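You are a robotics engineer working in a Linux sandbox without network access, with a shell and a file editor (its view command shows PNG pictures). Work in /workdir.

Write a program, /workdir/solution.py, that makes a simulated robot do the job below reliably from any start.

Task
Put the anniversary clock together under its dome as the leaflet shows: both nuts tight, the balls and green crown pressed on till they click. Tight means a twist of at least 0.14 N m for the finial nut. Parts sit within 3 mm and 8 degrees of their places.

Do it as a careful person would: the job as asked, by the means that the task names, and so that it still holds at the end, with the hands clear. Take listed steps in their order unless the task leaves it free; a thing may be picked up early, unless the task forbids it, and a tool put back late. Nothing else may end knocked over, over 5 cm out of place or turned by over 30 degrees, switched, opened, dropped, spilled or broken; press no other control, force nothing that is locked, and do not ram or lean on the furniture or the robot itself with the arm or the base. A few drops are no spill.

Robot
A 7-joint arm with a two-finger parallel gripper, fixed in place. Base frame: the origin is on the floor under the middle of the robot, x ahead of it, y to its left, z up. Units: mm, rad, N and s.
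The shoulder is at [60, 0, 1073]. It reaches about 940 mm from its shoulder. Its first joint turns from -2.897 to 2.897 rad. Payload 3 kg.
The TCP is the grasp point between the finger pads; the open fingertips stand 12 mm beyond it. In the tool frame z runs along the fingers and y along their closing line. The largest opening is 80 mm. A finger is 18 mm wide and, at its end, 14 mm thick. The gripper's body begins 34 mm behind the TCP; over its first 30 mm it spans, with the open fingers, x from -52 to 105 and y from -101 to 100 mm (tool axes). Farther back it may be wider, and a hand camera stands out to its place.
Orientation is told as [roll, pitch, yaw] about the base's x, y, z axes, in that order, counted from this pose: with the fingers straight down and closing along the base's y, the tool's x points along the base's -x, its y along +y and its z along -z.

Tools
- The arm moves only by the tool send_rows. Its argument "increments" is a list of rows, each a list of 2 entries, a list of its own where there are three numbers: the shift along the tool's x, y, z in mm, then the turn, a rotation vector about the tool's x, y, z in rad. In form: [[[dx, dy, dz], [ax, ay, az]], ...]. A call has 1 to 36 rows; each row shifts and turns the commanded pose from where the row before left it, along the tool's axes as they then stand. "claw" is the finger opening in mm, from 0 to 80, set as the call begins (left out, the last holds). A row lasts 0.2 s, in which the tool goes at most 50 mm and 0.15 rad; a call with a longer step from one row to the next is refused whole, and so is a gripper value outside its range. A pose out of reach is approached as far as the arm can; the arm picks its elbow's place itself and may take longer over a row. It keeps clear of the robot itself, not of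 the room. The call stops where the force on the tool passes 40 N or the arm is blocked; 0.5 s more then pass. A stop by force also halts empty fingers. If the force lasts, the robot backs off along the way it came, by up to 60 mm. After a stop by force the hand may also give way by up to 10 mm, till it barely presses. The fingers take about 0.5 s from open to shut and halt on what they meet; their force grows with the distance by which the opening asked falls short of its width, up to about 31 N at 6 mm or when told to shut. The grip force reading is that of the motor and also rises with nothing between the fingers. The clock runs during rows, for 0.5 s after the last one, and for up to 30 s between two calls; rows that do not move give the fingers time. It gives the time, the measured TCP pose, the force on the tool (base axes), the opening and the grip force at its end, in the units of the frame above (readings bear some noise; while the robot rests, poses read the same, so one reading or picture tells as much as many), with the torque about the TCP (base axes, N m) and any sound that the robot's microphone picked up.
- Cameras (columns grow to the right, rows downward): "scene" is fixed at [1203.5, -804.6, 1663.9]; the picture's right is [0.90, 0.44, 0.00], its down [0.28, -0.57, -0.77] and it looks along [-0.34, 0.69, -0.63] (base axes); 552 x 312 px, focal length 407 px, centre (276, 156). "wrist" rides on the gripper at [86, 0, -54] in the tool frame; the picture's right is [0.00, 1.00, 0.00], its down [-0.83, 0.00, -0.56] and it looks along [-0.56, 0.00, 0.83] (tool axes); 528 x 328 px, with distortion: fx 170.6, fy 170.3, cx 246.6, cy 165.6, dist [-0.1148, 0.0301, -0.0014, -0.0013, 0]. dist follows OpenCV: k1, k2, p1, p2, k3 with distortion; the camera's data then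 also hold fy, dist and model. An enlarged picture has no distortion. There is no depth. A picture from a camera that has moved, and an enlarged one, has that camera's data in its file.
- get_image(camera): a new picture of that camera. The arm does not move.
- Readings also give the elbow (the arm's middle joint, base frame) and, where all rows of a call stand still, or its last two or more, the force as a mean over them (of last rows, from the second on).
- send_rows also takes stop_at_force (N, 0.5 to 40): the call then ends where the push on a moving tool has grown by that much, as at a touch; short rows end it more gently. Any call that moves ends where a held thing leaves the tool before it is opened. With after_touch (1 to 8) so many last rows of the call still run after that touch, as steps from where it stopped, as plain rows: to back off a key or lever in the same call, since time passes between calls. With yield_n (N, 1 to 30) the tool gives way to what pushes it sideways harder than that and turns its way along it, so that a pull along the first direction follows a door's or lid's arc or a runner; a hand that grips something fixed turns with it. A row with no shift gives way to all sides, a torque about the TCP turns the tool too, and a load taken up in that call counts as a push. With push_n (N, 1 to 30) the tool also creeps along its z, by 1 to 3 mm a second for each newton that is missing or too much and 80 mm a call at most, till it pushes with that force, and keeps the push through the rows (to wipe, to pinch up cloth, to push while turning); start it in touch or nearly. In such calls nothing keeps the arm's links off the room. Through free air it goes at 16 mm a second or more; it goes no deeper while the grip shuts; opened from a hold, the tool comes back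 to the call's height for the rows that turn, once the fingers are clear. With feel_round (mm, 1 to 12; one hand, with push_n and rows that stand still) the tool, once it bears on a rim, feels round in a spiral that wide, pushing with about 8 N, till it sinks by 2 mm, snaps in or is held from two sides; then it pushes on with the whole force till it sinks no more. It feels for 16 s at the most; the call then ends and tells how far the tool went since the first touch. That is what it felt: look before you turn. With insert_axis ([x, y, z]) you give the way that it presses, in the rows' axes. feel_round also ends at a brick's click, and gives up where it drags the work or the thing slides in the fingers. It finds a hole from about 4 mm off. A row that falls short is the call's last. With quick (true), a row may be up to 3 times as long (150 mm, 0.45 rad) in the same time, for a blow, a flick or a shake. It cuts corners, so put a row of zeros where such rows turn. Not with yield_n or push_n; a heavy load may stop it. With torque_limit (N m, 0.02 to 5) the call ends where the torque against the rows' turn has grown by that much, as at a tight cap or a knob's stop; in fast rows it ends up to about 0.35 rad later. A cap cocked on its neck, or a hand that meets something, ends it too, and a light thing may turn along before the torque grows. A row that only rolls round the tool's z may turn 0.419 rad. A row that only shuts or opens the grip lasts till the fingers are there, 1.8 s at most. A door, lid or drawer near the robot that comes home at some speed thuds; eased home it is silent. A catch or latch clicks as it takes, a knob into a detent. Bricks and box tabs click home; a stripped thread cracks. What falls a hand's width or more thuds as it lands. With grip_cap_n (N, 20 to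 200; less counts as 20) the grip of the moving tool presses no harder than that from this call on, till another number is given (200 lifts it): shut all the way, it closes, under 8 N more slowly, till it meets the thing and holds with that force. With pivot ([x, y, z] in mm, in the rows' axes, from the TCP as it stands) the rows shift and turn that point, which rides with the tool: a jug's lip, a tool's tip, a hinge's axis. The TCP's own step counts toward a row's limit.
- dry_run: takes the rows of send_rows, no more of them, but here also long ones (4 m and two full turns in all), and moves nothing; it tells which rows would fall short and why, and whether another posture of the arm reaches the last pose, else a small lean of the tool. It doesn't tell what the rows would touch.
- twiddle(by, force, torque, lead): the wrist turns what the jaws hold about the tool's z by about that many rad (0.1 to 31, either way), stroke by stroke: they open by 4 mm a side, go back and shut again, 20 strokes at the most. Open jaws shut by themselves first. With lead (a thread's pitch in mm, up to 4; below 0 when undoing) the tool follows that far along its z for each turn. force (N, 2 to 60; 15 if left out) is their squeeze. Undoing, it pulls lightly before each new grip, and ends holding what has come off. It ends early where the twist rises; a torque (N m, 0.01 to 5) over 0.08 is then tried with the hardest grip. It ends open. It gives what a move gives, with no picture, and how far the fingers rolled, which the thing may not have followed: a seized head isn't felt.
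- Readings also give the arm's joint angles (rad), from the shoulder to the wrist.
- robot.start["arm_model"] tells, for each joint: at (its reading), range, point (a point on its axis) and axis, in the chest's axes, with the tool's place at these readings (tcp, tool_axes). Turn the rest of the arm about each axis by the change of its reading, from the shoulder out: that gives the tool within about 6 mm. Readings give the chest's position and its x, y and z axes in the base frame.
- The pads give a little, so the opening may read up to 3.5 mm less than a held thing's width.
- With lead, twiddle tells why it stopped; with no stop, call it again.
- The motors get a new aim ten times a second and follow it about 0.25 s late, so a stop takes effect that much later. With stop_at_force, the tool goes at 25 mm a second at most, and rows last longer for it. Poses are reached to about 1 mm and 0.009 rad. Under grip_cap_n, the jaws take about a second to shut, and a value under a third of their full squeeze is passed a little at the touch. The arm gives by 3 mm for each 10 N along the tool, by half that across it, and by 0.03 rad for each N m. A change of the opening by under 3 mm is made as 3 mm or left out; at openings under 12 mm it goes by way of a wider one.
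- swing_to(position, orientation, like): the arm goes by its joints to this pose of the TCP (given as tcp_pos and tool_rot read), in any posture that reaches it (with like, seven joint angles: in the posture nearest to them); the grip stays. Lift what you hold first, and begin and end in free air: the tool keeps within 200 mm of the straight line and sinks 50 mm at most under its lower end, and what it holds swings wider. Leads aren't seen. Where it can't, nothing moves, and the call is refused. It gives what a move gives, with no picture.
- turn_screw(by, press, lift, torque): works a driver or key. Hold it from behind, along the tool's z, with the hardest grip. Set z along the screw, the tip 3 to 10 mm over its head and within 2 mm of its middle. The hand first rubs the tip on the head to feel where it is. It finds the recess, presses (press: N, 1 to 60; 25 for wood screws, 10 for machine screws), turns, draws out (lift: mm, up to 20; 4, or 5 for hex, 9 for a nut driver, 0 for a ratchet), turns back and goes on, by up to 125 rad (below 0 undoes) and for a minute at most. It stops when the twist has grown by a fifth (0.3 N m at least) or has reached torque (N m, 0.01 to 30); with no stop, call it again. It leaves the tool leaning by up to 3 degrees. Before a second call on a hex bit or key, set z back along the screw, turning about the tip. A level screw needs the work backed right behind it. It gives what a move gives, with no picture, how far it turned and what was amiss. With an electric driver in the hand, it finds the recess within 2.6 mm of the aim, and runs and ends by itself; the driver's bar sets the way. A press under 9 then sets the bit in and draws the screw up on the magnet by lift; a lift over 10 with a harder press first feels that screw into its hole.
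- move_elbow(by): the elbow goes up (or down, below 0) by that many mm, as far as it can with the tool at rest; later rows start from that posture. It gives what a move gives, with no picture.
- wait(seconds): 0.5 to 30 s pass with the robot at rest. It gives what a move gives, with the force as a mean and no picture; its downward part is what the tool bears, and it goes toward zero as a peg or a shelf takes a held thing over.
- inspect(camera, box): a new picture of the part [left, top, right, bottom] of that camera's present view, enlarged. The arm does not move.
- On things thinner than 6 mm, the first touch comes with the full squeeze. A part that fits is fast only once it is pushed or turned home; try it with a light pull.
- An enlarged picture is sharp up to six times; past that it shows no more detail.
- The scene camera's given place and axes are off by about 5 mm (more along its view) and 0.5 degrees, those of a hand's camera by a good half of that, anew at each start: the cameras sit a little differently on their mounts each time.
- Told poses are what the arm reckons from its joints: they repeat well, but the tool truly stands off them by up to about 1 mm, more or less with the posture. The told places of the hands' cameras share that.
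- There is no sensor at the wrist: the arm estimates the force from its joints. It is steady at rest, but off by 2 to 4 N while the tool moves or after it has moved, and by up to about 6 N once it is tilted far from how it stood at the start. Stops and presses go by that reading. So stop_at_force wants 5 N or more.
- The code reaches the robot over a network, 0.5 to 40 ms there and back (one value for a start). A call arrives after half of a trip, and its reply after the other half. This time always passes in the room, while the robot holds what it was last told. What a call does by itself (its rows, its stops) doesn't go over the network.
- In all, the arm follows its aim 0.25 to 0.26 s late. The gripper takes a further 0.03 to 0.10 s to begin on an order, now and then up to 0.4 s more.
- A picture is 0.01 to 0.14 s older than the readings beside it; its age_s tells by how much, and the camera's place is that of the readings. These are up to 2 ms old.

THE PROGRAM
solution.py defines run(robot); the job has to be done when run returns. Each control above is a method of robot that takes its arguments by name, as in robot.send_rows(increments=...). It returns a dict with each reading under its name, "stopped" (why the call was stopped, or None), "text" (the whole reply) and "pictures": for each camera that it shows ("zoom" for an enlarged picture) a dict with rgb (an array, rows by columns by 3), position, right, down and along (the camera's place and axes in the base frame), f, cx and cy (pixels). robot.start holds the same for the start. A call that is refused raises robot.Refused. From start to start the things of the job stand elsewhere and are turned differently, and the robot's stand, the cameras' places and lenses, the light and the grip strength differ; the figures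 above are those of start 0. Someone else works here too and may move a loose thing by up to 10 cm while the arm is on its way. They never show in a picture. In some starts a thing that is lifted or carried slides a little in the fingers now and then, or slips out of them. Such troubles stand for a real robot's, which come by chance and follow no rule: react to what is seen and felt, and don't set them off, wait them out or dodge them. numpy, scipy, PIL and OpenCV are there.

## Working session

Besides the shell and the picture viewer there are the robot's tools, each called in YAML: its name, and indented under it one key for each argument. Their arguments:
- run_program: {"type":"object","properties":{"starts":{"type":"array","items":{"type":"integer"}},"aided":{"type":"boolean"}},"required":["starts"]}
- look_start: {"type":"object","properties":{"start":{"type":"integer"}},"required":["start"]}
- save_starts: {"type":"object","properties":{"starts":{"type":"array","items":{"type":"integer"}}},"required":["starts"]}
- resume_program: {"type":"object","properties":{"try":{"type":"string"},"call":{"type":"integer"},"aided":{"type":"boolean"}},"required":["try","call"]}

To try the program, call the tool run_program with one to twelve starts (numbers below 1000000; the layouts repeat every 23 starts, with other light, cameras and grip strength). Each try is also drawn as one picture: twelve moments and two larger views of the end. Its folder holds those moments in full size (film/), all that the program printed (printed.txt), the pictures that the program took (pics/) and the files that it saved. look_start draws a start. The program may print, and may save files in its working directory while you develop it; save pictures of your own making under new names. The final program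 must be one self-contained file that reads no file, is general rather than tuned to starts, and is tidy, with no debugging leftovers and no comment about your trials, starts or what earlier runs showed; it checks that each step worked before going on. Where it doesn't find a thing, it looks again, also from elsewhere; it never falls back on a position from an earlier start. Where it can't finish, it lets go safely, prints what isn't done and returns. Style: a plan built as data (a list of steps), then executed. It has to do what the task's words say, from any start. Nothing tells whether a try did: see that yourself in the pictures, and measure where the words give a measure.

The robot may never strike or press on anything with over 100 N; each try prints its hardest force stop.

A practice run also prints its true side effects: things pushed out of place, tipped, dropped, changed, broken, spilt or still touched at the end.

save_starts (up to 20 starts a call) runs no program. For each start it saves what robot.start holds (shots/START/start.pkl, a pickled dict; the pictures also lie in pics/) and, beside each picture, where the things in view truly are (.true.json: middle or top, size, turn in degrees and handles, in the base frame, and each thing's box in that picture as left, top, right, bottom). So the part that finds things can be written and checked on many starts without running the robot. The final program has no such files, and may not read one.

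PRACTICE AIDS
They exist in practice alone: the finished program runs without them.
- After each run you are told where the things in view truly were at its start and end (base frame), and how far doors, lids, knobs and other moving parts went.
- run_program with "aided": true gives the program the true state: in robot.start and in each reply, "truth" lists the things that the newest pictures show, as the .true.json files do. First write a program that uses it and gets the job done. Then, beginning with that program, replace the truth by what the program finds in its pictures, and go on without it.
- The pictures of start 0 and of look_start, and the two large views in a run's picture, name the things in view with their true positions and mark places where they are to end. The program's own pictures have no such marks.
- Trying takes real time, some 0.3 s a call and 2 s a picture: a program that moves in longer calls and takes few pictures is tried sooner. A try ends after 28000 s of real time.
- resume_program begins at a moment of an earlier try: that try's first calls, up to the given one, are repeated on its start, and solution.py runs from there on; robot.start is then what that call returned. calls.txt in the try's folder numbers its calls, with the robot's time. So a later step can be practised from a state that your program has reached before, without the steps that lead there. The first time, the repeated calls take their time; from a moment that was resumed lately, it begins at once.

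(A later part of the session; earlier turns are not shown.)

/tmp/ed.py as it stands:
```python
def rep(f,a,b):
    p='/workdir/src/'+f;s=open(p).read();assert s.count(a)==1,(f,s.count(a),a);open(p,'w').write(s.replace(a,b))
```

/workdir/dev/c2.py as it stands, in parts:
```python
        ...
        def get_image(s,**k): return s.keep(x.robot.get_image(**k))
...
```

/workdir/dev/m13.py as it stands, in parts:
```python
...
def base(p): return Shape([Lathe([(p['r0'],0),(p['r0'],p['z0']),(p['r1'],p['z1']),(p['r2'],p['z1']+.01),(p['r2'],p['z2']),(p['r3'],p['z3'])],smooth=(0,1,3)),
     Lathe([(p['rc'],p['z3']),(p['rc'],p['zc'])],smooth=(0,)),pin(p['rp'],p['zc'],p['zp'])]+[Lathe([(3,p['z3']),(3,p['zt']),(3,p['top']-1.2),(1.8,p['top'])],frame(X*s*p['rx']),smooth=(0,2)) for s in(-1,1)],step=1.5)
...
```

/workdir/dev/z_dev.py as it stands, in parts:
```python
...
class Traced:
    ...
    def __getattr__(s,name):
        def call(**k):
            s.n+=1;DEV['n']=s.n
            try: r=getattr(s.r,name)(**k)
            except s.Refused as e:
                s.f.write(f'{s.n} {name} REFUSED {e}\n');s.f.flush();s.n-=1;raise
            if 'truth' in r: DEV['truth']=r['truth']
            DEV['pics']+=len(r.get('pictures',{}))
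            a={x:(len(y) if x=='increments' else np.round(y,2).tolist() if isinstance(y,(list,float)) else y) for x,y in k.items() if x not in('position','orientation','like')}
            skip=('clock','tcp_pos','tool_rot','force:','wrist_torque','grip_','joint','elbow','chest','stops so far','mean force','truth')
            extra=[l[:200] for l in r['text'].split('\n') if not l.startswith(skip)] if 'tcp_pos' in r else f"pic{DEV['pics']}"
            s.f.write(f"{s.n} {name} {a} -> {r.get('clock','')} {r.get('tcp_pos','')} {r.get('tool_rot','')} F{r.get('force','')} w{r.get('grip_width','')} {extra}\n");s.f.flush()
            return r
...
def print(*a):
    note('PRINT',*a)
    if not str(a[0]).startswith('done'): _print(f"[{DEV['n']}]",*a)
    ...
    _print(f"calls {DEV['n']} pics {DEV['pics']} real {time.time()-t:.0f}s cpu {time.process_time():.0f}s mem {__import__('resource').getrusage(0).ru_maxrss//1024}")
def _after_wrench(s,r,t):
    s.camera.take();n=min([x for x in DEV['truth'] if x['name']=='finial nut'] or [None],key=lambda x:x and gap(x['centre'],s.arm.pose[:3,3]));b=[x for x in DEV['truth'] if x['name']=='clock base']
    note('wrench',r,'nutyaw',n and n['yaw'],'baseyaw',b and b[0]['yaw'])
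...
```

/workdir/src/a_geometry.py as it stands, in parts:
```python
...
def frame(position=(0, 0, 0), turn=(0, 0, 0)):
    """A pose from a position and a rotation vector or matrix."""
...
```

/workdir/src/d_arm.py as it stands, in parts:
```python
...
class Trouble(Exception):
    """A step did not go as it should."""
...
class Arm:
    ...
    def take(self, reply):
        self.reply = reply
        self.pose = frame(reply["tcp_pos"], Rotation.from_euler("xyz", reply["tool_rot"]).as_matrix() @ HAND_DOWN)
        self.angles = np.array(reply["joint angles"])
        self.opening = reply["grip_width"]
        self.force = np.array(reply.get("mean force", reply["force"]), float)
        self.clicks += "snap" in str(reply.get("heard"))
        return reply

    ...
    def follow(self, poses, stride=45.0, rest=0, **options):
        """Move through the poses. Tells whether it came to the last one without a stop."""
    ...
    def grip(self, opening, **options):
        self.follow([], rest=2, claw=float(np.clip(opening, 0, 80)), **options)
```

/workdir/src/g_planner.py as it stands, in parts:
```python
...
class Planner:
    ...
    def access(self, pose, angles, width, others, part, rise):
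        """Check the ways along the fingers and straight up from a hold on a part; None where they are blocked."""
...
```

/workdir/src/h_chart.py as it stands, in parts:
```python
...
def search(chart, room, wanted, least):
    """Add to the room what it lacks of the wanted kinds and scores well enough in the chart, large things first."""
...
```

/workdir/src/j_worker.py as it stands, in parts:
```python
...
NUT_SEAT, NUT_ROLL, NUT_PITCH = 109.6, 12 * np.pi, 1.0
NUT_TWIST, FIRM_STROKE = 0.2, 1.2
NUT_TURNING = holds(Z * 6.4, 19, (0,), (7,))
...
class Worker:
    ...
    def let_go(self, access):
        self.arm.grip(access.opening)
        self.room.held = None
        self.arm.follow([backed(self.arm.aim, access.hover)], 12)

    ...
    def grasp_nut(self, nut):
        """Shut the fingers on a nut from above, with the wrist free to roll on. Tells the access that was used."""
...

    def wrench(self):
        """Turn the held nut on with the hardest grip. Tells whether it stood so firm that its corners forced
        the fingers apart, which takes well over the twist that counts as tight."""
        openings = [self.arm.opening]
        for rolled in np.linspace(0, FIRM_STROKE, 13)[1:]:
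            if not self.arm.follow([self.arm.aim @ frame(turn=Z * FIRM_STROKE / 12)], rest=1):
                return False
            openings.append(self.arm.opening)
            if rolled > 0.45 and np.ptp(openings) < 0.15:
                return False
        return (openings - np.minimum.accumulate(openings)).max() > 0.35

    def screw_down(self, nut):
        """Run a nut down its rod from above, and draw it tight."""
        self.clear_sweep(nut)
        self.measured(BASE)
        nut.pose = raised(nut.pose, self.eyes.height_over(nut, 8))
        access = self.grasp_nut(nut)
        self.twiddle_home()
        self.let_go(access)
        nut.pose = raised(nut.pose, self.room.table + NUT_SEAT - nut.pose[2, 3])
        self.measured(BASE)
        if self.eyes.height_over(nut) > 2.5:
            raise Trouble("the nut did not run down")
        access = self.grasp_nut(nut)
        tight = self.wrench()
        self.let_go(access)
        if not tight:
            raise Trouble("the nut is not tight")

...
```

```bash
cd /workdir; for r in 050_start102 049_start82 050_start99; do echo == $r; grep -n -E "twiddle|wrench|===== screw|height nut" runs/$r/trace.txt | cut -c1-330; done
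```

```text
== 050_start102
688:   # ===== screw nut 1 tight
741:   # height nut 1.0 ERR [-0.2, 0.2, -1.2] tilt 0/0 yaw -13/168.0
749:515 twiddle {'by': 25, 'force': 15, 'torque': 0.2, 'lead': 1.0} -> 787.9 [447.0, 488.2, 868.0] [-0.007, 0.009, -1.455] F[-0.2, -2.2, 0.2] w28.3 ['fingers rolled: 17.453', 'strokes: 7']
750:516 twiddle {'by': 31, 'force': 15, 'torque': 0.2, 'lead': 1.0} -> 856.0 [446.2, 488.0, 865.5] [-0.007, 0.018, -1.481] F[-1.1, -2.9, -0.8] w28.3 ['fingers rolled: 18.85', 'strokes: 7']
751:517 twiddle {'by': 31, 'force': 15, 'torque': 0.2, 'lead': 1.0} -> 885.7 [446.4, 487.4, 865.3] [0.008, -0.002, 0.815] F[-0.4, -1.1, 0.6] w28.1 ['fingers rolled: 1.641', 'strokes: 4', 'stopped: the twist at the wrist rose to the torque asked for']
760:   # height nut -1.5 ERR [-1.0, 0.3, -1.1] tilt 0/0 yaw -13/159.0
781:   # wrench False nutyaw 124.0 baseyaw -133.0
792:   # height nut -0.5 ERR [-0.1, -0.1, -1.4] tilt 0/0 yaw -13/124.0
800:557 twiddle {'by': 25, 'force': 15, 'torque': 0.2, 'lead': 1.0} -> 994.5 [445.0, 485.9, 863.4] [-0.009, -0.005, -1.539] F[0.1, -1.2, 0.9] w28.1 ['fingers rolled: 14.329', 'strokes: 7']
801:558 twiddle {'by': 31, 'force': 15, 'torque': 0.2, 'lead': 1.0} -> 1015.8 [445.0, 486.1, 863.1] [0.007, 0.003, 1.703] F[-0.5, -1.8, 0.2] w29.5 ['fingers rolled: 0.803', 'strokes: 2', 'stopped: the twist at the wrist rose to the torque asked for']
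802:559 twiddle {'by': 31, 'force': 15, 'torque': 0.2, 'lead': 1.0} -> 1079.3 [444.4, 485.7, 863.2] [-0.003, 0.003, -1.415] F[-0.1, -1.4, -0.3] w28.3 ['fingers rolled: 15.725', 'strokes: 8']
803:560 twiddle {'by': 31, 'force': 15, 'torque': 0.2, 'lead': 1.0} -> 1104.7 [444.5, 485.3, 863.4] [-0.002, 0.004, -0.59] F[-0.5, -1.2, 1.0] w28.1 ['fingers rolled: 2.443', 'strokes: 3', 'stopped: the twist at the wrist rose to the torque asked for']
812:   # height nut 0.0 ERR [-0.1, 0.1, -1.4] tilt 0/0 yaw -14/124.0
833:   # wrench True nutyaw 92.0 baseyaw -134.0
838:   # ===== screw nut 2 tight
888:   # height nut 0.0 ERR [-0.6, -1.1, -0.5] tilt 0/0 yaw -29/150.0
896:632 twiddle {'by': 25, 'force': 15, 'torque': 0.2, 'lead': 1.0} -> 1264.8 [509.4, 553.6, 866.6] [-0.005, -0.005, -1.127] F[0.0, -2.9, -0.4] w29.3 ['fingers rolled: 20.246', 'strokes: 7']
897:633 twiddle {'by': 31, 'force': 15, 'torque': 0.2, 'lead': 1.0} -> 1332.2 [509.5, 554.3, 863.5] [-0.017, -0.008, -1.132] F[0.5, -1.3, 0.7] w30.0 ['fingers rolled: 18.85', 'strokes: 7']
898:634 twiddle {'by': 31, 'force': 15, 'torque': 0.2, 'lead': 1.0} -> 1355.6 [509.5, 553.5, 863.0] [0.002, 0.021, 0.538] F[-0.4, -1.1, -0.6] w29.3 ['fingers rolled: 2.478', 'strokes: 3', 'stopped: the twist at the wrist rose to the torque asked for']
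907:   # height nut -1.5 ERR [-0.8, -0.6, -1.4] tilt 0/0 yaw -29/145.0
928:   # wrench True nutyaw 135.0 baseyaw -134.0
== 049_start82
882:   # ===== screw nut 1 tight
936:   # height nut 0.5 ERR [0.3, 0.1, -1.8] tilt 0/0 yaw 62/-117.0
944:657 twiddle {'by': 25, 'force': 15, 'torque': 0.2, 'lead': 1.0} -> 940.6 [629.6, -282.1, 868.8] [0.014, -0.007, -2.702] F[-1.3, 1.0, -0.8] w28.2 ['fingers rolled: 20.769', 'strokes: 8']
945:658 twiddle {'by': 31, 'force': 15, 'torque': 0.2, 'lead': 1.0} -> 1013.5 [628.5, -281.5, 869.7] [-0.016, -0.018, -0.227] F[-1.4, -1.0, 1.9] w28.2 ['fingers rolled: 17.349', 'strokes: 8', 'stopped: the twist at the wrist rose to the torque asked for']
954:   # height nut 0.0 ERR [-0.3, 0.2, -1.5] tilt 0/0 yaw 62/-122.0
975:   # wrench True nutyaw -130.0 baseyaw -179.0
980:   # ===== screw nut 2 tight
1058:   # height nut 0.0 ERR [-0.0, 1.2, -1.2] tilt 0/0 yaw -88/114.0
1066:753 twiddle {'by': 25, 'force': 15, 'torque': 0.2, 'lead': 1.0} -> 1204.3 [725.5, -279.5, 869.0] [0.007, 0.003, -2.51] F[-2.7, 1.1, 1.7] w28.2 ['fingers rolled: 20.595', 'strokes: 7']
1067:754 twiddle {'by': 31, 'force': 15, 'torque': 0.2, 'lead': 1.0} -> 1278.4 [726.2, -278.7, 870.9] [-0.002, -0.011, -0.224] F[-1.5, 1.2, -1.3] w27.8 ['fingers rolled: 17.436', 'strokes: 8', 'stopped: the twist at the wrist rose to the torque asked for']
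1085:   # height nut -0.5 ERR [0.6, 0.9, -1.2] tilt 0/0 yaw -88/110.0
1106:   # wrench True nutyaw 101.0 baseyaw -179.0
== 050_start99
1026:   # ===== screw nut 1 tight
1083:   # height nut 0.5 ERR [1.0, -0.4, -0.2] tilt 0/0 yaw -17/163.0
1091:807 twiddle {'by': 25, 'force': 15, 'torque': 0.2, 'lead': 1.0} -> 1238.8 [456.8, 579.7, 867.4] [0.005, 0.01, -1.099] F[-0.3, -0.8, -0.2] w29.2 ['fingers rolled: 20.42', 'strokes: 8']
1092:808 twiddle {'by': 31, 'force': 15, 'torque': 0.2, 'lead': 1.0} -> 1313.0 [457.2, 579.3, 865.9] [0.016, -0.005, 0.695] F[-0.3, 1.6, 0.0] w29.2 ['fingers rolled: 17.82', 'strokes: 8', 'stopped: the twist at the wrist rose to the torque asked for']
1101:   # height nut -1.0 ERR [-0.0, 0.4, -1.1] tilt 0/0 yaw -17/156.0
1122:   # wrench True nutyaw 133.0 baseyaw -137.0
1127:   # ===== screw nut 2 tight
1207:   # height nut -0.5 ERR [0.8, 0.1, -0.7] tilt 0/0 yaw 12/170.0
1215:905 twiddle {'by': 25, 'force': 15, 'torque': 0.2, 'lead': 1.0} -> 1503.6 [527.6, 644.4, 864.2] [0.005, -0.005, -0.918] F[0.2, -0.9, -0.5] w29.2 ['fingers rolled: 18.151', 'strokes: 7']
1216:906 twiddle {'by': 31, 'force': 15, 'torque': 0.2, 'lead': 1.0} -> 1570.6 [527.7, 644.2, 862.7] [0.002, -0.006, -0.925] F[-0.5, -0.2, -1.3] w30.0 ['fingers rolled: 18.85', 'strokes: 7']
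1217:907 twiddle {'by': 31, 'force': 15, 'torque': 0.2, 'lead': 1.0} -> 1613.2 [527.6, 644.5, 862.8] [0.0, 0.0, 1.629] F[-0.8, -0.5, 0.0] w28.5 ['fingers rolled: 3.787', 'strokes: 6', 'stopped: the twist at the wrist rose to the torque asked for']
1226:   # height nut 0.0 ERR [0.8, -0.4, -0.6] tilt 0/0 yaw 13/164.0
1247:   # wrench True nutyaw 156.0 baseyaw -137.0
```

```bash
cd /workdir; cat runs/051_start102/solution.py
```

```text
import numpy as np
def run(robot):
    def rows(r,**k): return robot.send_rows(increments=r,**k)
    Z=[[0,0,0],[0,0,0]]
    def tq():
        v=[robot.wait(seconds=0.5) for _ in range(4)]
        return np.mean([r['wrist_torque'][2] for r in v]),v[-1]
    def yaws():
        r=robot.get_image(camera='wrist');T=r.get('truth',[])
        n=[t for t in T if t['name']=='finial nut' and t['centre'][2]>800];b=[t for t in T if t['name']=='clock base']
        return [t['yaw'] for t in n],[t['yaw'] for t in b]
    print(yaws())
    for k,a in enumerate([0.2]*14+[-0.05]*4+[-0.1]*4):
        r=rows([[[0,0,0],[0,0,a/2]]]*2+[Z])
        t1,r1=tq();y=yaws()
        r2=rows([Z]*2,claw=24);t0,r0=tq()
        r3=rows([Z]*3,claw=0)
        print(k,a,'load %.3f'%(t1-t0),'raw %.3f'%t1,'open',r1['grip_width'],'gf',r1['grip_force'],'yaw',r1['tool_rot'][2],r0['tool_rot'][2],y,r.get('heard'),r.get('stopped'),r3['grip_width'])
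```

```bash
cd /workdir; cat > solution.py <<'EOF'
import numpy as np
def run(robot):
    def rows(r,**k): return robot.send_rows(increments=r,**k)
    Z=[[0,0,0],[0,0,0]]
    def tq():
        v=[robot.wait(seconds=0.5) for _ in range(3)]
        return np.mean([r['wrist_torque'][2] for r in v]),v[-1]
    def yaws():
        r=robot.get_image(camera='wrist');T=r.get('truth',[])
        n=[t for t in T if t['name']=='finial nut' and t['centre'][2]>800];b=[t for t in T if t['name']=='clock base'];p=[t for t in T if t['name']=='clock platform']
        return [(t['yaw'],t['centre'][2],t['tilt']) for t in n],[t['yaw'] for t in b],[(t['centre'],t['tilt']) for t in p]
    print(yaws())
    for s in range(9):
        op=[];tt=[];heard=[]
        for k in range(12):
            r=rows([[[0,0,0],[0,0,0.1]],Z]);op.append(r['grip_width']);tt.append(r['wrist_torque'][2]);heard.append(r.get('heard'))
        rows([Z]*2,claw=28);t0,_=tq()
        print(s,yaws(),[h for h in heard if h]);print('  ',*op);print('  ',*['%.2f'%(t-t0) for t in tt])
        rows([[[0,0,0],[0,0,-0.3]]]*4+[Z]);rows([Z]*3,claw=0)
    rows([Z]*2,claw=28);rows([[[0,0,0],[0,0,0.3]]]*8+[Z]);rows([Z]*3,claw=0)
    for k in range(16):
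        r=rows([[[0,0,0],[0,0,-0.1]]]*2+[Z])
        t1,r1=tq();y=yaws()
        r2=rows([Z]*2,claw=24);t0,r0=tq()
        r3=rows([Z]*3,claw=0)
        print('undo',k,'load %.3f'%(t1-t0),'raw %.3f'%t1,'open',r1['grip_width'],y[0],r.get('heard'))
EOF
```

```text
(no output)
```

resume_program:
  try: "050_start102"
  call: 530
  aided: true

```text
start 102: the program ran to its end; ended at 1229 s after 335 calls; force stops 0; side effects: none; picture: runs/052_start102/film.png
truly, at the start (base frame, mm): clock base middle [480.0, 524.0, 801.0], turned -132.0 degrees; pendulum middle [260.0, 817.0, 769.0], turned 55.0 degrees; pillar foot middle [399.0, 623.0, 746.0], turned -178.0 degrees; clock pillar middle [300.0, 441.0, 771.0], turned 124.0 degrees; pillar foot middle [470.0, 700.0, 746.0], turned 95.0 degrees; clock pillar middle [47.0, 647.0, 771.0], turned -131.0 degrees; clock platform middle [596.0, 249.0, 751.0], turned 142.0 degrees; clock movement middle [411.0, 780.0, 781.0], turned 36.0 degrees; glass dome middle [799.0, 373.0, 860.0], turned 26.0 degrees; pendulum ball middle [17.0, 725.0, 749.0], turned -75.0 degrees; pendulum ball middle [95.0, 624.0, 749.0], turned -96.0 degrees; pendulum ball middle [285.0, 490.0, 749.0], turned 114.0 degrees; pendulum ball middle [164.0, 764.0, 760.0], turned -128.0 degrees; finial nut middle [468.0, 322.0, 749.0], turned -69.0 degrees; finial nut middle [392.0, 347.0, 749.0], turned 53.0 degrees; clock crown middle [333.0, 653.0, 748.0], turned -135.0 degrees
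truly, at the end (base frame, mm): clock base middle [488.0, 545.0, 801.0], turned -152.0 degrees; pendulum middle [488.0, 545.0, 804.0], turned 118.0 degrees; pillar foot middle [531.0, 567.0, 777.0], turned 157.0 degrees; clock pillar middle [531.0, 567.0, 814.0], turned 92.0 degrees; pillar foot middle [446.0, 523.0, 777.0], turned 166.0 degrees; clock pillar middle [446.0, 523.0, 814.0], turned 166.0 degrees; clock platform middle [488.0, 545.0, 852.0], turned -152.0 degrees; clock movement middle [411.0, 780.0, 781.0], turned 36.0 degrees; glass dome middle [799.0, 373.0, 860.0], turned 26.0 degrees; pendulum ball middle [465.0, 533.0, 789.0], turned -44.0 degrees; pendulum ball middle [511.0, 557.0, 789.0], turned -96.0 degrees; pendulum ball middle [501.0, 522.0, 789.0], turned -132.0 degrees; finial nut middle [446.0, 522.0, 865.0], turned 36.0 degrees; finial nut middle [392.0, 347.0, 749.0], turned 53.0 degrees; clock crown middle [333.0, 653.0, 748.0], turned -135.0 degrees; platform rest middle [571.0, 345.0, 749.0], turned -67.0 degrees
.0, 0)], [-133.0], [([479.0, 522.0, 852.0], 0)]) []
   18.2 18.0 17.5 17.3 17.3 17.3 17.3 17.3 17.3 17.5 17.5 17.8
   0.27 0.18 0.15 0.25 0.34 0.34 0.32 0.38 0.39 0.32 0.28 0.25
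2 ([(59.0, 865.0, 0)], [-135.0], [([479.0, 523.0, 852.0], 0)]) []
   18.0 17.3 17.3 17.3 17.3 17.3 17.5 18.0 18.0 18.5 18.5 18.5
   0.08 0.08 0.22 0.28 0.32 0.21 0.25 0.15 0.24 0.28 0.23 0.14
3 ([(42.0, 865.0, 0)], [-136.0], [([478.0, 524.0, 852.0], 0)]) []
   17.8 18.0 18.2 18.5 18.5 18.0 17.5 17.3 17.3 17.3 17.5 18.0
   0.30 0.28 0.29 0.10 0.14 0.16 0.03 0.26 0.34 0.38 0.38 0.29
4 ([(26.0, 865.0, 0)], [-141.0], [([475.0, 532.0, 852.0], 0)]) []
   17.5 17.0 17.3 17.3 17.8 18.0 18.0 18.2 15.4 0.0 0.0 0.0
   -0.07 0.14 0.19 0.19 0.23 0.15 0.15 0.13 0.03 0.06 0.00 0.03
5 ([(25.0, 865.0, 0)], [-144.0], [([472.0, 529.0, 852.0], 0)]) []
   0.0 0.0 0.0 0.0 0.0 0.0 0.0 0.0 0.0 0.0 0.0 0.0
   0.07 0.00 0.06 0.05 0.01 0.05 -0.03 0.00 -0.04 0.06 -0.03 0.00
6 ([(28.0, 865.0, 0)], [-145.0], [([471.0, 529.0, 852.0], 0)]) []
   0.0 0.0 0.0 0.0 0.0 0.0 0.0 0.0 0.0 0.0 0.0 0.0
   -0.04 -0.13 -0.09 -0.11 -0.09 -0.05 -0.06 -0.08 -0.09 0.03 -0.02 0.01
7 ([(32.0, 865.0, 0)], [-145.0], [([471.0, 529.0, 852.0], 0)]) []
   0.0 0.0 0.0 0.0 0.0 0.0 0.0 0.0 0.0 0.0 0.0 0.0
   -0.04 -0.00 0.09 0.04 0.06 0.09 -0.00 0.01 0.03 0.05 0.01 -0.03
8 ([(35.0, 865.0, 0)], [-145.0], [([471.0, 529.0, 852.0], 0)]) []
   0.0 0.0 0.0 0.0 0.0 0.0 0.0 0.0 0.0 0.0 0.0 0.0
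   0.02 0.05 0.08 0.03 -0.01 0.01 -0.01 -0.01 -0.03 -0.01 -0.01 -0.02
undo 0 load 0.010 raw -0.043 open 0.0 [(36.0, 865.0, 0)] None
undo 1 load 0.007 raw -0.150 open 0.0 [(37.0, 865.0, 0)] None
undo 2 load -0.010 raw -0.107 open 0.0 [(37.0, 865.0, 0)] None
undo 3 load 0.000 raw -0.030 open 0.0 [(37.0, 865.0, 0)] None
undo 4 load 0.007 raw -0.020 open 0.0 [(37.0, 865.0, 0)] None
undo 5 load 0.007 raw -0.143 open 0.0 [(37.0, 865.0, 0)] None
undo 6 load -0.003 raw -0.090 open 0.0 [(37.0, 865.0, 0)] None
undo 7 load 0.007 raw -0.100 open 0.0 [(36.0, 865.0, 0)] None
undo 8 load 0.040 raw -0.097 open 0.0 [(37.0, 865.0, 0)] None
undo 9 load -0.027 raw -0.147 open 0.0 [(33.0, 865.0, 0)] None
undo 10 load -0.047 raw -0.100 open 0.0 [(34.0, 865.0, 0)] None
undo 11 load -0.030 raw -0.047 open 0.0 [(35.0, 865.0, 0)] None
undo 12 load -0.020 raw -0.063 open 0.0 [(35.0, 865.0, 0)] None
undo 13 load 0.003 raw -0.083 open 0.0 [(36.0, 865.0, 0)] None
undo 14 load 0.013 raw -0.117 open 0.0 [(36.0, 865.0, 0)] None
undo 15 load 0.000 raw -0.040 open 0.0 [(36.0, 865.0, 0)] None
```

```bash
cd /workdir; head -8 runs/052_start102/printed.txt | cut -c1-200; sed -n '768,782p' runs/050_start102/trace.txt | cut -c1-160; sed -n '820,834p' runs/050_start102/trace.txt | cut -c1-160
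```

```text
([(158.0, 865.0, 0)], [-133.0], [([479.0, 522.0, 852.0], 0)])
0 ([(123.0, 865.0, 0)], [-133.0], [([479.0, 522.0, 852.0], 0)]) []
   18.2 18.5 18.2 18.0 17.3 17.3 17.3 17.3 17.3 17.3 17.3 17.3
   0.14 0.06 -0.01 0.02 -0.01 0.12 0.20 0.04 0.06 0.03 0.12 0.17
1 ([(84.0, 865.0, 0)], [-133.0], [([479.0, 522.0, 852.0], 0)]) []
   18.2 18.0 17.5 17.3 17.3 17.3 17.3 17.3 17.3 17.5 17.5 17.8
   0.27 0.18 0.15 0.25 0.34 0.34 0.32 0.38 0.39 0.32 0.28 0.25
2 ([(59.0, 865.0, 0)], [-135.0], [([479.0, 523.0, 852.0], 0)]) []
531 send_rows {'increments': 2} -> 905.0 [446.9, 487.0, 862.1] [-0.002, 0.002, 2.815] F[-1.4, 1.4, 2.6] w18.2 []
532 send_rows {'increments': 2} -> 906.0 [447.0, 486.9, 862.0] [0.0, 0.0, 2.711] F[0.1, -1.7, 4.4] w18.5 []
533 send_rows {'increments': 2} -> 906.9 [447.2, 486.7, 862.0] [0.0, 0.0, 2.613] F[-1.8, -1.3, 4.7] w18.2 []
534 send_rows {'increments': 2} -> 907.8 [447.2, 486.6, 861.9] [0.0, 0.0, 2.511] F[-1.1, -2.7, 4.9] w18.0 []
535 send_rows {'increments': 2} -> 908.7 [447.2, 486.4, 861.9] [0.0, 0.0, 2.407] F[0.9, -1.6, 3.5] w17.3 []
536 send_rows {'increments': 2} -> 909.6 [446.8, 486.7, 861.9] [0.0, 0.0, 2.318] F[1.3, -2.3, 3.1] w17.3 []
537 send_rows {'increments': 2} -> 910.6 [446.7, 486.7, 861.9] [0.0, 0.0, 2.216] F[-0.3, -3.4, 4.8] w17.3 []
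538 send_rows {'increments': 2} -> 911.5 [446.8, 486.7, 861.8] [0.0, 0.0, 2.115] F[0.1, -2.6, 3.0] w17.3 []
539 send_rows {'increments': 2} -> 912.4 [446.7, 486.8, 861.7] [0.0, 0.0, 2.012] F[0.0, -2.1, 3.4] w17.3 []
540 send_rows {'increments': 2} -> 913.4 [446.6, 486.8, 861.7] [0.0, -0.002, 1.911] F[0.5, -1.5, 4.2] w17.3 []
541 send_rows {'increments': 2} -> 914.3 [446.5, 486.9, 861.7] [0.0, 0.0, 1.817] F[0.2, -2.2, 4.2] w17.3 []
542 send_rows {'increments': 2} -> 915.2 [446.3, 486.9, 861.8] [0.0, 0.0, 1.716] F[-1.2, -1.4, 3.6] w17.3 []
543 get_image {'camera': 'wrist'} ->    F w pic175
   # wrench False nutyaw 124.0 baseyaw -133.0
544 send_rows {'increments': 2, 'claw': 33.0} -> 916.4 [446.4, 486.4, 861.7] [-0.002, 0.0, 1.714] F[-3.0, -1.6, 3.9] w33.1 []
574 send_rows {'increments': 2} -> 1123.2 [443.3, 484.6, 862.0] [-0.002, 0.0, 3.063] F[-0.6, -1.4, 3.8] w18.2 []
575 send_rows {'increments': 2} -> 1124.1 [443.3, 484.6, 862.0] [-0.002, 0.0, 2.964] F[-1.0, -1.1, 2.8] w18.5 []
576 send_rows {'increments': 2} -> 1125.0 [443.3, 484.5, 862.0] [-0.002, 0.0, 2.861] F[-0.5, -2.7, 3.5] w18.5 []
577 send_rows {'increments': 2} -> 1125.9 [443.5, 484.5, 862.0] [-0.002, 0.0, 2.76] F[-0.6, -1.7, 4.6] w18.5 []
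578 send_rows {'increments': 2} -> 1126.9 [443.4, 484.3, 862.0] [-0.002, 0.0, 2.657] F[-0.1, -2.5, 5.4] w18.0 []
579 send_rows {'increments': 2} -> 1127.8 [443.5, 484.1, 862.1] [0.0, 0.0, 2.557] F[-0.9, -2.3, 4.2] w17.8 []
580 send_rows {'increments': 2} -> 1128.7 [443.5, 484.0, 862.0] [-0.002, 0.0, 2.459] F[-0.6, -1.4, 4.2] w17.3 []
581 send_rows {'increments': 2} -> 1129.6 [443.3, 484.0, 862.0] [-0.001, 0.0, 2.363] F[-3.0, -4.3, 4.3] w17.3 []
582 send_rows {'increments': 2} -> 1130.6 [442.9, 484.4, 862.0] [-0.002, 0.0, 2.264] F[-1.7, -4.2, 4.4] w17.3 []
583 send_rows {'increments': 2} -> 1131.5 [442.7, 484.4, 861.9] [-0.002, 0.0, 2.166] F[-1.3, -3.4, 4.5] w17.3 []
584 send_rows {'increments': 2} -> 1132.4 [442.5, 484.8, 861.9] [-0.002, 0.0, 2.061] F[-3.0, -4.4, 4.5] w17.3 []
585 send_rows {'increments': 2} -> 1133.3 [442.4, 484.8, 861.9] [-0.002, -0.002, 1.967] F[-2.5, 0.3, 0.8] w17.3 []
586 get_image {'camera': 'wrist'} ->    F w pic184
   # wrench True nutyaw 92.0 baseyaw -134.0
587 send_rows {'increments': 2, 'claw': 33.0} -> 1134.5 [443.3, 484.2, 862.0] [-0.002, 0.0, 1.957] F[-1.1, -1.0, -0.1] w33.4 []
```

```bash
cd /workdir; cat > dev/wr.py <<'EOF'
import glob,re,sys
for f in sorted(glob.glob('/workdir/runs/0*/trace.txt')):
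    if int(f.split('/')[-2][:3])<int(sys.argv[1]): continue
    L=open(f).read().split('\n')
    for i,l in enumerate(L):
        if '# wrench' in l:
            j=i-2;op=[];tq=[]
            while 'claw' not in L[j]: j-=1
            for x in L[j:i]:
                m=re.search(r' w([\d.]+) ',x)
                if m: op.append(m[1])
                m=re.search(r' T(-?[\d.]+)',x)
                if m: tq.append(m[1])
            print(f.split('/')[-2],l.strip()[2:],' '.join(op))
            if tq: print('      T',' '.join(tq),'| after',[re.search(r' T(-?[\d.]+)',x)[1] for x in L[i+1:i+4] if re.search(r' T(-?[\d.]+)',x)])
EOF
python3 dev/wr.py 48
```

```text
049_start82 wrench True nutyaw -130.0 baseyaw -179.0 17.3 17.3 17.9 18.2 18.2 18.2 17.9 17.6 17.3 17.3 17.6 18.2 18.2
049_start82 wrench True nutyaw 101.0 baseyaw -179.0 17.9 18.2 18.2 18.2 17.9 17.6 17.3 17.3 17.3 17.6 18.2 18.2 18.2
049_start83 wrench True nutyaw 84.0 baseyaw -48.0 18.0 18.1 18.1 18.0 17.7 17.2 17.1 17.1 17.4 17.8 18.1 18.1 18.1
049_start83 wrench True nutyaw -68.0 baseyaw -48.0 17.1 17.1 17.1 17.4 17.8 18.1 18.1 18.1 17.9 17.3 17.1 17.4 17.9
049_start84 wrench True nutyaw 80.0 baseyaw -90.0 18.0 18.0 18.2 18.0 18.0 17.2 17.0 17.0 17.0 17.5 17.8 18.0 18.2
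049_start84 wrench True nutyaw -67.0 baseyaw -92.0 17.8 17.5 17.0 17.0 17.0 17.0 17.2 17.8 18.0 18.0 18.0 17.5 17.0
049_start87 wrench True nutyaw 1.0 baseyaw -85.0 17.8 17.8 17.8 18.1 18.1 18.1 18.1 17.8 17.0 17.0 17.4 17.8 18.1
049_start87 wrench True nutyaw 178.0 baseyaw -86.0 18.1 17.8 17.4 17.0 17.0 17.0 17.8 17.8 18.1 18.1 18.1 17.8 17.4
049_start91 wrench True nutyaw 64.0 baseyaw -44.0 17.6 17.6 17.9 18.2 18.2 18.2 17.9 17.3 17.3 17.3 17.9 18.2 18.2
049_start91 wrench True nutyaw -66.0 baseyaw -45.0 17.6 17.3 17.3 17.3 17.9 18.2 18.2 18.2 18.2 17.6 17.3 17.3 17.9
050_start102 wrench False nutyaw 124.0 baseyaw -133.0 18.2 18.2 18.5 18.2 18.0 17.3 17.3 17.3 17.3 17.3 17.3 17.3 17.3
050_start102 wrench True nutyaw 92.0 baseyaw -134.0 18.0 18.2 18.5 18.5 18.5 18.0 17.8 17.3 17.3 17.3 17.3 17.3 17.3
050_start102 wrench True nutyaw 135.0 baseyaw -134.0 17.3 17.3 17.3 18.0 18.2 18.5 18.2 18.0 17.8 17.3 17.3 18.0 18.2
050_start113 wrench True nutyaw 61.0 baseyaw 29.0 18.2 18.2 18.2 17.9 17.5 17.0 17.0 17.5 17.9 18.2 18.4 18.2 17.9
050_start113 wrench True nutyaw -85.0 baseyaw 28.0 17.7 17.9 18.2 18.4 18.2 17.9 17.5 17.0 17.0 17.5 17.9 18.2 18.2
050_start92 wrench True nutyaw 124.0 baseyaw 122.0 18.0 18.0 18.0 18.0 18.0 17.6 17.3 16.9 16.9 16.9 17.3 17.6 18.0
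050_start92 wrench True nutyaw -141.0 baseyaw 120.0 18.4 18.0 17.6 17.3 17.3 17.3 17.3 17.6 18.0 18.4 18.0 17.6 17.3
050_start93 wrench True nutyaw 94.0 baseyaw 0.0 18.3 18.3 18.0 17.7 17.1 17.1 17.1 17.4 17.7 18.0 18.3 18.0 17.7
050_start93 wrench True nutyaw -27.0 baseyaw 0.0 17.7 17.1 17.1 17.1 17.1 17.7 18.0 18.3 18.0 18.0 17.4 17.1 17.1
050_start96 wrench False nutyaw -85.0 baseyaw -53.0 17.7 17.1 17.1 17.1 17.1 17.1 17.1 17.1 17.1 17.1 17.1 17.1 17.1
050_start96 wrench True nutyaw 86.0 baseyaw -53.0 18.3 18.3 18.0 17.4 17.1 17.1 17.1 17.7 18.0 18.3 18.3 18.0 17.7
050_start96 wrench True nutyaw -72.0 baseyaw -54.0 17.1 17.1 17.1 17.4 17.7 18.0 18.0 18.0 17.7 17.1 17.1 17.4 17.7
050_start99 wrench True nutyaw 133.0 baseyaw -137.0 17.2 17.2 17.6 17.9 17.9 18.3 18.3 18.3 18.3 17.9 17.6 17.2 17.2
050_start99 wrench True nutyaw 156.0 baseyaw -137.0 18.3 17.9 17.6 17.2 17.2 17.2 17.2 17.9 17.9 18.3 17.9 17.9 17.2
```

```bash
cd /workdir; cat > /tmp/e1.py <<'EOF'
exec(open('/tmp/ed.py').read())
s=open('/workdir/src/j_worker.py').read()
a=s.index("    def wrench(self):");b=s.index("    def screw_down(self, nut):")
rep('j_worker.py',s[a:b],'''    def wrench(self, access):
        """Turn the held nut on with the hardest grip, and let go. Tells the twist that it withstood, where it stood
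        so firm as to force the fingers off its flats; else zero."""
        arm = self.arm
        openings, twists = [arm.opening], [arm.twist] * 2
        while len(openings) <= 12 and arm.follow([arm.aim @ frame(turn=Z * FIRM_STROKE / 12)], rest=1):
            openings.append(arm.opening)
            twists.append(arm.twist)
        arm.grip(access.opening)
        idle = []
        for _ in range(4):
            arm.follow([], rest=1)
            idle.append(arm.twist)
        self.let_go(access)
        forced = max(openings[np.argmin(openings):]) - min(openings) > 0.55
        return forced * (np.convolve(twists, (0.5, 0.5), "valid").max() - np.mean(idle))

''')
rep('j_worker.py','''        access = self.grasp_nut(nut)
        tight = self.wrench()
        self.let_go(access)
        if not tight:
            raise Trouble("the nut is not tight")
''','''        for _ in range(4):
            twist = self.wrench(self.grasp_nut(nut))
            if twist > NUT_TIGHT + 0.03:
                print(f"the nut withstood {twist:.2f} N m")
                return
        raise Trouble("the nut is not tight")
''')
rep('j_worker.py','NUT_TWIST, FIRM_STROKE = 0.2, 1.2','NUT_TIGHT, NUT_TWIST, FIRM_STROKE = 0.14, 0.2, 1.2')
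rep('d_arm.py','''        self.clicks += "snap"''','''        self.twist = reply["wrist_torque"][2]
        self.clicks += "snap"''')
p='/workdir/dev/z_dev.py';s=open(p).read()
s=s.replace("""w{r.get('grip_width','')} {extra}""","""w{r.get('grip_width','')} T{r.get('wrist_torque',['']*3)[2]} {extra}""").replace("def _after_wrench(s,r,t):","def _after_wrench(s,r,t,*a):")
open(p,'w').write(s)
EOF
python3 /tmp/e1.py
cat src/c_vision.py; sed -n '/^def resting/,/^$/p' src/a_geometry.py; sed -n '/^class Shape/,$p' src/a_geometry.py
```

```text
# ---------------------------------------------------------------------------
# Pictures, and fitting a shape to the edges in them
# ---------------------------------------------------------------------------

EDGE_NOISE = 0.4
PICTURE_WORTH = 300


def sample(image, pixels):
    """The image read between its pixels at an array of (column, row) places."""
    flat = np.asarray(pixels, np.float32).reshape(-1, 2)
    width = 256
    padded = np.resize(flat, ((len(flat) // width + 1) * width, 2)).reshape(-1, width, 2)
    values = cv2.remap(image, padded, None, cv2.INTER_LINEAR, borderMode=cv2.BORDER_REPLICATE)
    return values.reshape(-1, *image.shape[2:])[:len(flat)].reshape(np.shape(pixels)[:-1] + image.shape[2:])


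class View:
    """One picture with its camera, and the shapes (with their poses) that stand in its way."""

    def __init__(self, picture, mount_error=None, screens=()):
        self.rgb = np.asarray(picture["rgb"])
        self.size = np.array(self.rgb.shape[1::-1])
        axes = Rotation.from_matrix(np.array([picture[key] for key in ("right", "down", "along")]).T)
        self.told = frame(picture["position"], axes.as_matrix())
        self.pose = self.told if mount_error is None else self.told @ mount_error
        self.focal = np.array([picture["f"], picture.get("fy", picture["f"])], float)
        self.centre = np.array([picture["cx"], picture["cy"]], float) - 0.5
        self.bend = picture.get("dist")
        self.screens = list(screens)
        logs = np.log(self.rgb.astype(np.float32) + 12)
        red, green, blue = cv2.split(logs)
        self.tones = cv2.merge([(red + green + blue) / 3, red - blue, 1.5 * (green - (red + blue) / 2)])
        self.fields, self.blurs = {}, {}

    @property
    def eye(self):
        return self.pose[:3, 3]

    def project(self, points):
        local = carry(inverse(self.pose), points)
        flat = local[..., :2] / np.maximum(local[..., 2:], 1.0)
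        if self.bend is not None:
            flat = distorted(flat, self.bend)
        return flat * self.focal + self.centre

    def rays(self, pixels):
        wanted = (np.asarray(pixels, float) - self.centre) / self.focal
        flat = wanted
        for _ in range(12 if self.bend is not None else 0):
            flat = flat + wanted - distorted(flat, self.bend)
        return np.concatenate([flat, np.ones_like(flat[..., :1])], -1) @ self.pose[:3, :3].T

    def on_plane(self, pixels, height):
        """Where the rays through these pixels meet a level plane."""
        ways = self.rays(pixels)
        return self.eye + ways * (height - self.eye[2]) / np.minimum(ways[..., 2:], -1e-3)

    def shows(self, pixels, border=3):
        return ((pixels >= border) & (pixels < self.size - 1 - border)).all(-1)

    def scale(self, point):
        """Pixels per mm at a point."""
        return float(self.focal[0] / max((point - self.eye) @ self.pose[:3, 2], 1.0))

    def softened(self, blur):
        if blur not in self.blurs:
            self.blurs[blur] = cv2.GaussianBlur(self.tones, (0, 0), blur)
        return self.blurs[blur]

    def edge_field(self, spread):
        """Each pixel's edge direction as a doubled angle, of length 1 on clear edges, spread out by some pixels."""
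        spread = round(max(spread, 0.5) * 2) / 2
        if spread not in self.fields:
            soft = self.softened(1.0)
            gx, gy = (cv2.Sobel(soft, cv2.CV_32F, *order, scale=0.125) for order in ((1, 0), (0, 1)))
            power = (gx * gx + gy * gy).sum(2)
            floor = 6 * float(np.median(power)) + 1e-5
            edges = cv2.merge([(gx * gx - gy * gy).sum(2), 2 * (gx * gy).sum(2)]) / (power + floor)[..., None]
            self.fields[spread] = cv2.GaussianBlur(edges, (0, 0), spread)
        return self.fields[spread]

    def outline(self, shape, pose):
        """The points and directions of the shape's lines that this picture should show."""
        points, ways = shape.lines(pose, self.eye, shape.drawn)
        keep = self.shows(self.project(points))
        keep[keep] = ~shape.hides(pose, points[keep], self.eye)
        points, ways = joined([(points[keep], ways[keep]), shape.lines(pose, self.eye, shape.through)])
        hidden = ~self.shows(self.project(points))
        for screen, place in self.screens:
            hidden |= screen.hides(place, points, self.eye, 0.5)
        return points[~hidden], ways[~hidden]

    def across(self, points, ways):
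        """The points' pixels, and the directions across their lines in the picture."""
        pixels = self.project(points)
        along = unit(self.project(points + 0.1 * ways) - pixels)
        return pixels, np.stack([-along[..., 1], along[..., 0]], -1)

    def edge_offsets(self, pixels, normals, reach):
        """How far along each normal the likeliest edge lies, and how much it is to be trusted."""
        stride = max(0.5, reach / 5)
        offsets = np.arange(-int(2.5 * reach / stride) - 3, int(2.5 * reach / stride) + 4) * stride
        soft = self.softened(round(max(0.7, 0.8 * stride), 1))
        lines = pixels[:, None] + normals[:, None] * offsets[None, :, None]
        beside = normals[:, None, ::-1] * (1, -1) * max(1.5, stride)
        profile = sum(sample(soft, lines + side * beside) for side in (-1, 0, 1)) / 3
        slope = np.linalg.norm(profile[:, 2:] - profile[:, :-2], axis=2)
        offsets = offsets[1:-1]
        inner = slope[:, 1:-1]
        peaks = (inner >= slope[:, :-2]) & (inner > slope[:, 2:])
        best = np.argmax(peaks * np.sqrt(inner) * np.exp(-0.5 * (offsets[1:-1] / reach) ** 2), axis=1) + 1
        before, peak, after = (slope[np.arange(len(best)), best + k] for k in (-1, 0, 1))
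        fine = np.clip(0.5 * (before - after) / np.minimum(before - 2 * peak + after, -1e-6), -1, 1)
        return offsets[best] + fine * stride, peak ** 2 / (peak ** 2 + (0.03 * stride) ** 2 + 0.01 ** 2)


def distorted(flat, bend):
    k1, k2, p1, p2 = bend[:4]
    x, y = flat[..., 0], flat[..., 1]
    square = np.minimum(x * x + y * y, 6.0)
    radial = 1 + k1 * square + k2 * square ** 2
    return np.stack([x * radial + 2 * p1 * x * y + p2 * (square + 2 * x * x),
                     y * radial + p1 * (square + 2 * y * y) + 2 * p2 * x * y], -1)


def doubled(normals):
    return np.stack([normals[..., 0] ** 2 - normals[..., 1] ** 2, 2 * normals[..., 0] * normals[..., 1]], -1)


def edge_support(shape, pose, views, shifts=np.zeros((1, 3)), spread=0.0):
    """For each shift of the pose, how well the shape's lines lie on edges in the pictures (0 to 1)."""
    total, count = np.zeros(len(shifts)), 0
    for view in views:
        points, ways = view.outline(shape, pose)
        if len(points):
            pixels, normals = view.across(points, ways)
            middle = carry(pose, shape.middle)
            moved = pixels + (view.project(middle + shifts) - view.project(middle))[:, None]
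            total += (sample(view.edge_field(spread * view.scale(middle)), moved) * doubled(normals)).sum((1, 2))
            count += len(points)
    return total / max(count, 1)


def best_match(shape, poses, views, shifts, spread):
    """The pose and shift, out of all pairs, whose lines lie best on edges. Later poses and far shifts count less."""
    leaning = 1 - 0.05 * (shifts ** 2).sum(1) / max((shifts ** 2).sum(1).max(), 1e-9)
    support = np.array([edge_support(shape, pose, views, shifts, spread) * leaning * (1 - 0.003 * rank)
                        for rank, pose in enumerate(poses)])
    row, column = np.unravel_index(np.argmax(support), support.shape)
    return shifted(poses[row], shifts[column])


def swung(pose, axis, about, step, count):
    """The pose, and copies of it turned by more and more steps to either side."""
    return [turned(pose, axis * step * k, about) for k in sorted(range(-count, count + 1), key=abs)]


def edge_equations(view, shape, pose, outline, reach, about, worth):
    """Linear equations (rows, misses in mm, weights) for the small shift and turn that put lines on edges.
    Errors along a picture's edges go together, so it counts for no more than worth points."""
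    points, ways = carry(pose, outline[0]), outline[1] @ pose[:3, :3].T
    pixels, normals = view.across(points, ways)
    scale = view.scale(carry(pose, shape.middle))
    offsets, trust = view.edge_offsets(pixels, normals, max(reach * scale, 1.0))
    slopes = np.stack([((view.project(points + 0.1 * axis) - pixels) * normals).sum(1) for axis in np.eye(3)], 1)
    slopes /= 0.1 * scale
    misses = offsets / scale
    weights = trust / (1 + (misses / max(0.6 * reach, 0.6 / scale)) ** 2) ** 2 * view.shows(pixels)
    return np.c_[slopes, np.cross(points - about, slopes)], misses, weights * min(1.0, worth / max(len(points), 1))


def damped_step(rows, misses, weights, gone):
    """Solve edge equations for unknowns that are expected to stay within 1 of where they began."""
    weighted = rows.T * weights / EDGE_NOISE ** 2
    return np.linalg.solve(weighted @ rows + np.eye(len(gone)), weighted @ misses - gone)


def own_outline(view, shape, pose):
    points, ways = view.outline(shape, pose)
    return carry(inverse(pose), points), ways @ pose[:3, :3]


def refine(shape, pose, views, freedom, axes=np.eye(3), about=None, reaches=(1.2, 0.8, 0.5, 0.3),
           slips=None, slacks=None, worth=PICTURE_WORTH):
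    """Fit the pose to the edges, and tell how well each picture then agrees. freedom: how far it may go along and
    about the given axes. Each picture may see it shifted by a slip of its own, of about that picture's slack."""
    count = len(views)
    slacks = np.repeat([0.01] * count if slacks is None else slacks, 3)
    basis = block_diag(np.kron(np.eye(2), axes) * freedom, np.diag(slacks))
    pivot = shape.middle if about is None else carry(inverse(pose), about)
    slips = np.zeros((count, 3)) if slips is None else np.array(slips)
    gone = np.r_[np.zeros(6), slips.ravel() / slacks]
    for reach in reaches:
        outlines = {index: own_outline(view, shape, shifted(pose, slips[index])) for index, view in enumerate(views)}
        outlines = {index: outline for index, outline in outlines.items() if len(outline[0]) > 5}
        for _ in range(3 if outlines else 0):
            about, equations = carry(pose, pivot), []
            for index, outline in outlines.items():
                rows, misses, weights = edge_equations(views[index], shape, shifted(pose, slips[index]), outline,
                                                       reach, about, worth)
                equations.append((np.c_[rows, np.kron(np.eye(count)[index], rows[:, :3])] @ basis, misses, weights))
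            step = damped_step(*joined(equations), gone)
            gone, step = gone + step, basis @ step
            pose, slips = shifted(turned(pose, step[3:6], about), step[:3]), slips + step[6:].reshape(-1, 3)
    return pose, [edge_support(shape, shifted(pose, slip), [view])[0] for view, slip in zip(views, slips)]


def own_slip(shape, pose, view, reach=2.0):
    """The small shift across its line of sight at which one picture shows the shape best."""
    shifts = flat_grid(reach, 0.25, *view.pose[:3, :2].T)
    return (best_match(shape, [pose], [view], shifts, 0.2) - pose)[:3, 3]


def rings_round(centres, axes, radius):
    """The points and directions of a circle round each centre, square to its axis."""
    first = unit(np.cross(axes, (0.6, 0.0, 0.8)))[:, None]
    second = np.cross(axes[:, None], first)
    cosine, sine = circle(1.0, 20).T[..., None]
    return centres[:, None] + radius * (first * cosine + second * sine), second * cosine - first * sine


def hole_signs(view, centre, holes):
    """For each way that a ball's hole may point: how well each circle of its mouth lies on edges, and how dark it is."""
    edges, light = view.edge_field(0.3 * view.scale(centre)), view.softened(1.0)
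    signs = []
    for radius, depth in BALL_MOUTH:
        pixels, normals = view.across(*rings_round(centre + holes * depth, holes, radius))
        signs.append((sample(edges, pixels) * doubled(normals)).sum(2).mean(1))
    flat, bore = (sample(light, view.project(rings_round(centre + holes * depth, holes, radius)[0]))[..., 0]
                  for radius, depth in ((5.0, 8.2), (1.5, 7.0)))
    return np.array(signs + [np.clip(np.percentile(flat, 25, axis=1) - np.median(bore, axis=1), -0.3, 0.8)])


def find_hole(pose, views):
    """The way that a tilted ball's hole most likely points, and how well the pictures that face it agree."""
    steps = np.arange(6000)
    heights = 1 - steps / len(steps) * 1.85
    holes = np.c_[np.c_[np.cos(2.39996 * steps), np.sin(2.39996 * steps)] * np.sqrt(1 - heights ** 2)[:, None], heights]
    signs, weight = np.zeros((len(BALL_MOUTH) + 1, len(holes))), np.full(len(holes), 0.15)
    for view in views:
        centre = carry(pose, BALL_SHAPE.middle) + own_slip(LOOSE_BALL_SHAPE, pose, view, 3.0)
        facing = holes @ unit(view.eye - centre) - 0.2
        seen = facing > 0
        signs[:, seen] += facing[seen] * hole_signs(view, centre, holes[seen])
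        weight[seen] += facing[seen]
    support = (signs[:-1].mean(0) + signs[:-1].min(0) + signs[-1]) / 2 / weight
    return holes[np.argmax(support)], support.max()
def resting(shape, turn, floor=0.0):
    """The shape so turned, with its middle over the origin and its lowest point on the floor."""
    pose = turn @ frame(-shape.middle)
    return raised(pose, floor - carry(pose, np.concatenate(shape.hulls))[:, 2].min())
class Shape:
    """A rigid set of solids; step is the spacing of the points on its lines. through: marks that show through it."""

    def __init__(self, solids, marks=(), step=1.0, marks_only=False, through=()):
        self.solids, self.marks, self.step, self.through = list(solids), list(marks), step, through
        self.drawn = self.marks if marks_only else self.solids + self.marks
        self.inward = [inverse(solid.at) for solid in self.solids]
        self.boxes = [(solid.hull().min(0), solid.hull().max(0)) for solid in self.solids]
        self.hulls = [carry(solid.at, solid.hull()) for solid in self.solids]
        corners = np.concatenate(self.hulls)
        self.low, self.high = corners.min(0), corners.max(0)
        self.middle = (self.low + self.high) / 2
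        self.radius = float(np.linalg.norm(corners - self.middle, axis=1).max())

    def outside(self, pose, points, within=30.0):
        """How far the points lie outside the shape at this pose; far ones only count as far."""
        local = carry(inverse(pose), points)
        beyond = np.maximum(self.low - local, local - self.high)
        result = np.maximum(np.maximum(beyond[..., 0], beyond[..., 1]), beyond[..., 2])
        near = result < within
        if near.any():
            result[near] = np.min([solid.outside(carry(inward, local[near]))
                                   for solid, inward in zip(self.solids, self.inward)], axis=0)
        return result

    def skin(self):
        """Points spread over the surface."""
        spacing, here = 2 * self.step, np.eye(4)
        axes = [np.arange(low - spacing / 3, high + spacing, spacing) for low, high in zip(self.low, self.high)]
        points = np.stack(np.meshgrid(*axes), -1).reshape(-1, 3)
        points = points[np.abs(self.outside(here, points)) < 0.55 * spacing]
        slopes = unit(np.stack([self.outside(here, points + 0.1 * axis) - self.outside(here, points - 0.1 * axis)
                                for axis in np.eye(3)], 1))
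        points = points - slopes * self.outside(here, points)[:, None]
        return np.r_[points[np.abs(self.outside(here, points)) < 0.3], np.concatenate(self.hulls)]

    def lines(self, pose, eye, pieces):
        found = []
        for piece in pieces:
            place = pose @ piece.at
            points, ways = piece.lines(carry(inverse(place), eye), self.step)
            found.append((carry(place, points), ways @ place[:3, :3].T))
        return joined(found)

    def hides(self, pose, points, eye, margin=-0.15):
        """Which of the points the shape at this pose hides from the eye."""
        hidden = np.zeros(len(points), bool)
        ways, middle = unit(eye - points), carry(pose, self.middle)
        along = np.maximum(((middle - points) * ways).sum(1, keepdims=True), 0)
        if not (np.linalg.norm(points + ways * along - middle, axis=1) < self.radius + margin).any():
            return hidden
        for solid, inward, box in zip(self.solids, self.inward, self.boxes):
            inward = inward @ inverse(pose)
            starts, slopes = carry(inward, points), ways @ inward[:3, :3].T + 1e-9
            first, second = (((corner + side * margin - starts) / slopes).T for corner, side in zip(box, (-1, 1)))
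            near = np.minimum(first, second).max(0).clip(0.5)
            far = np.minimum(np.maximum(first, second).min(0), np.linalg.norm(eye - points, axis=1))
            hit = np.flatnonzero((far > near) & ~hidden)
            if len(hit):
                depths = near[hit, None] + (far - near)[hit, None] * np.linspace(0.03, 0.97, 14)
                hidden[hit] = (solid.outside(starts[hit, None] + slopes[hit, None] * depths[..., None]) < margin).any(1)
        return hidden


def placed(pieces, pose):
    """Copies of solids or marks, moved to a pose."""
    copies = [copy.copy(piece) for piece in pieces]
    for piece in copies:
        piece.at = pose @ piece.at
    return copies


def resting(shape, turn, floor=0.0):
    """The shape so turned, with its middle over the origin and its lowest point on the floor."""
    pose = turn @ frame(-shape.middle)
    return raised(pose, floor - carry(pose, np.concatenate(shape.hulls))[:, 2].min())
```

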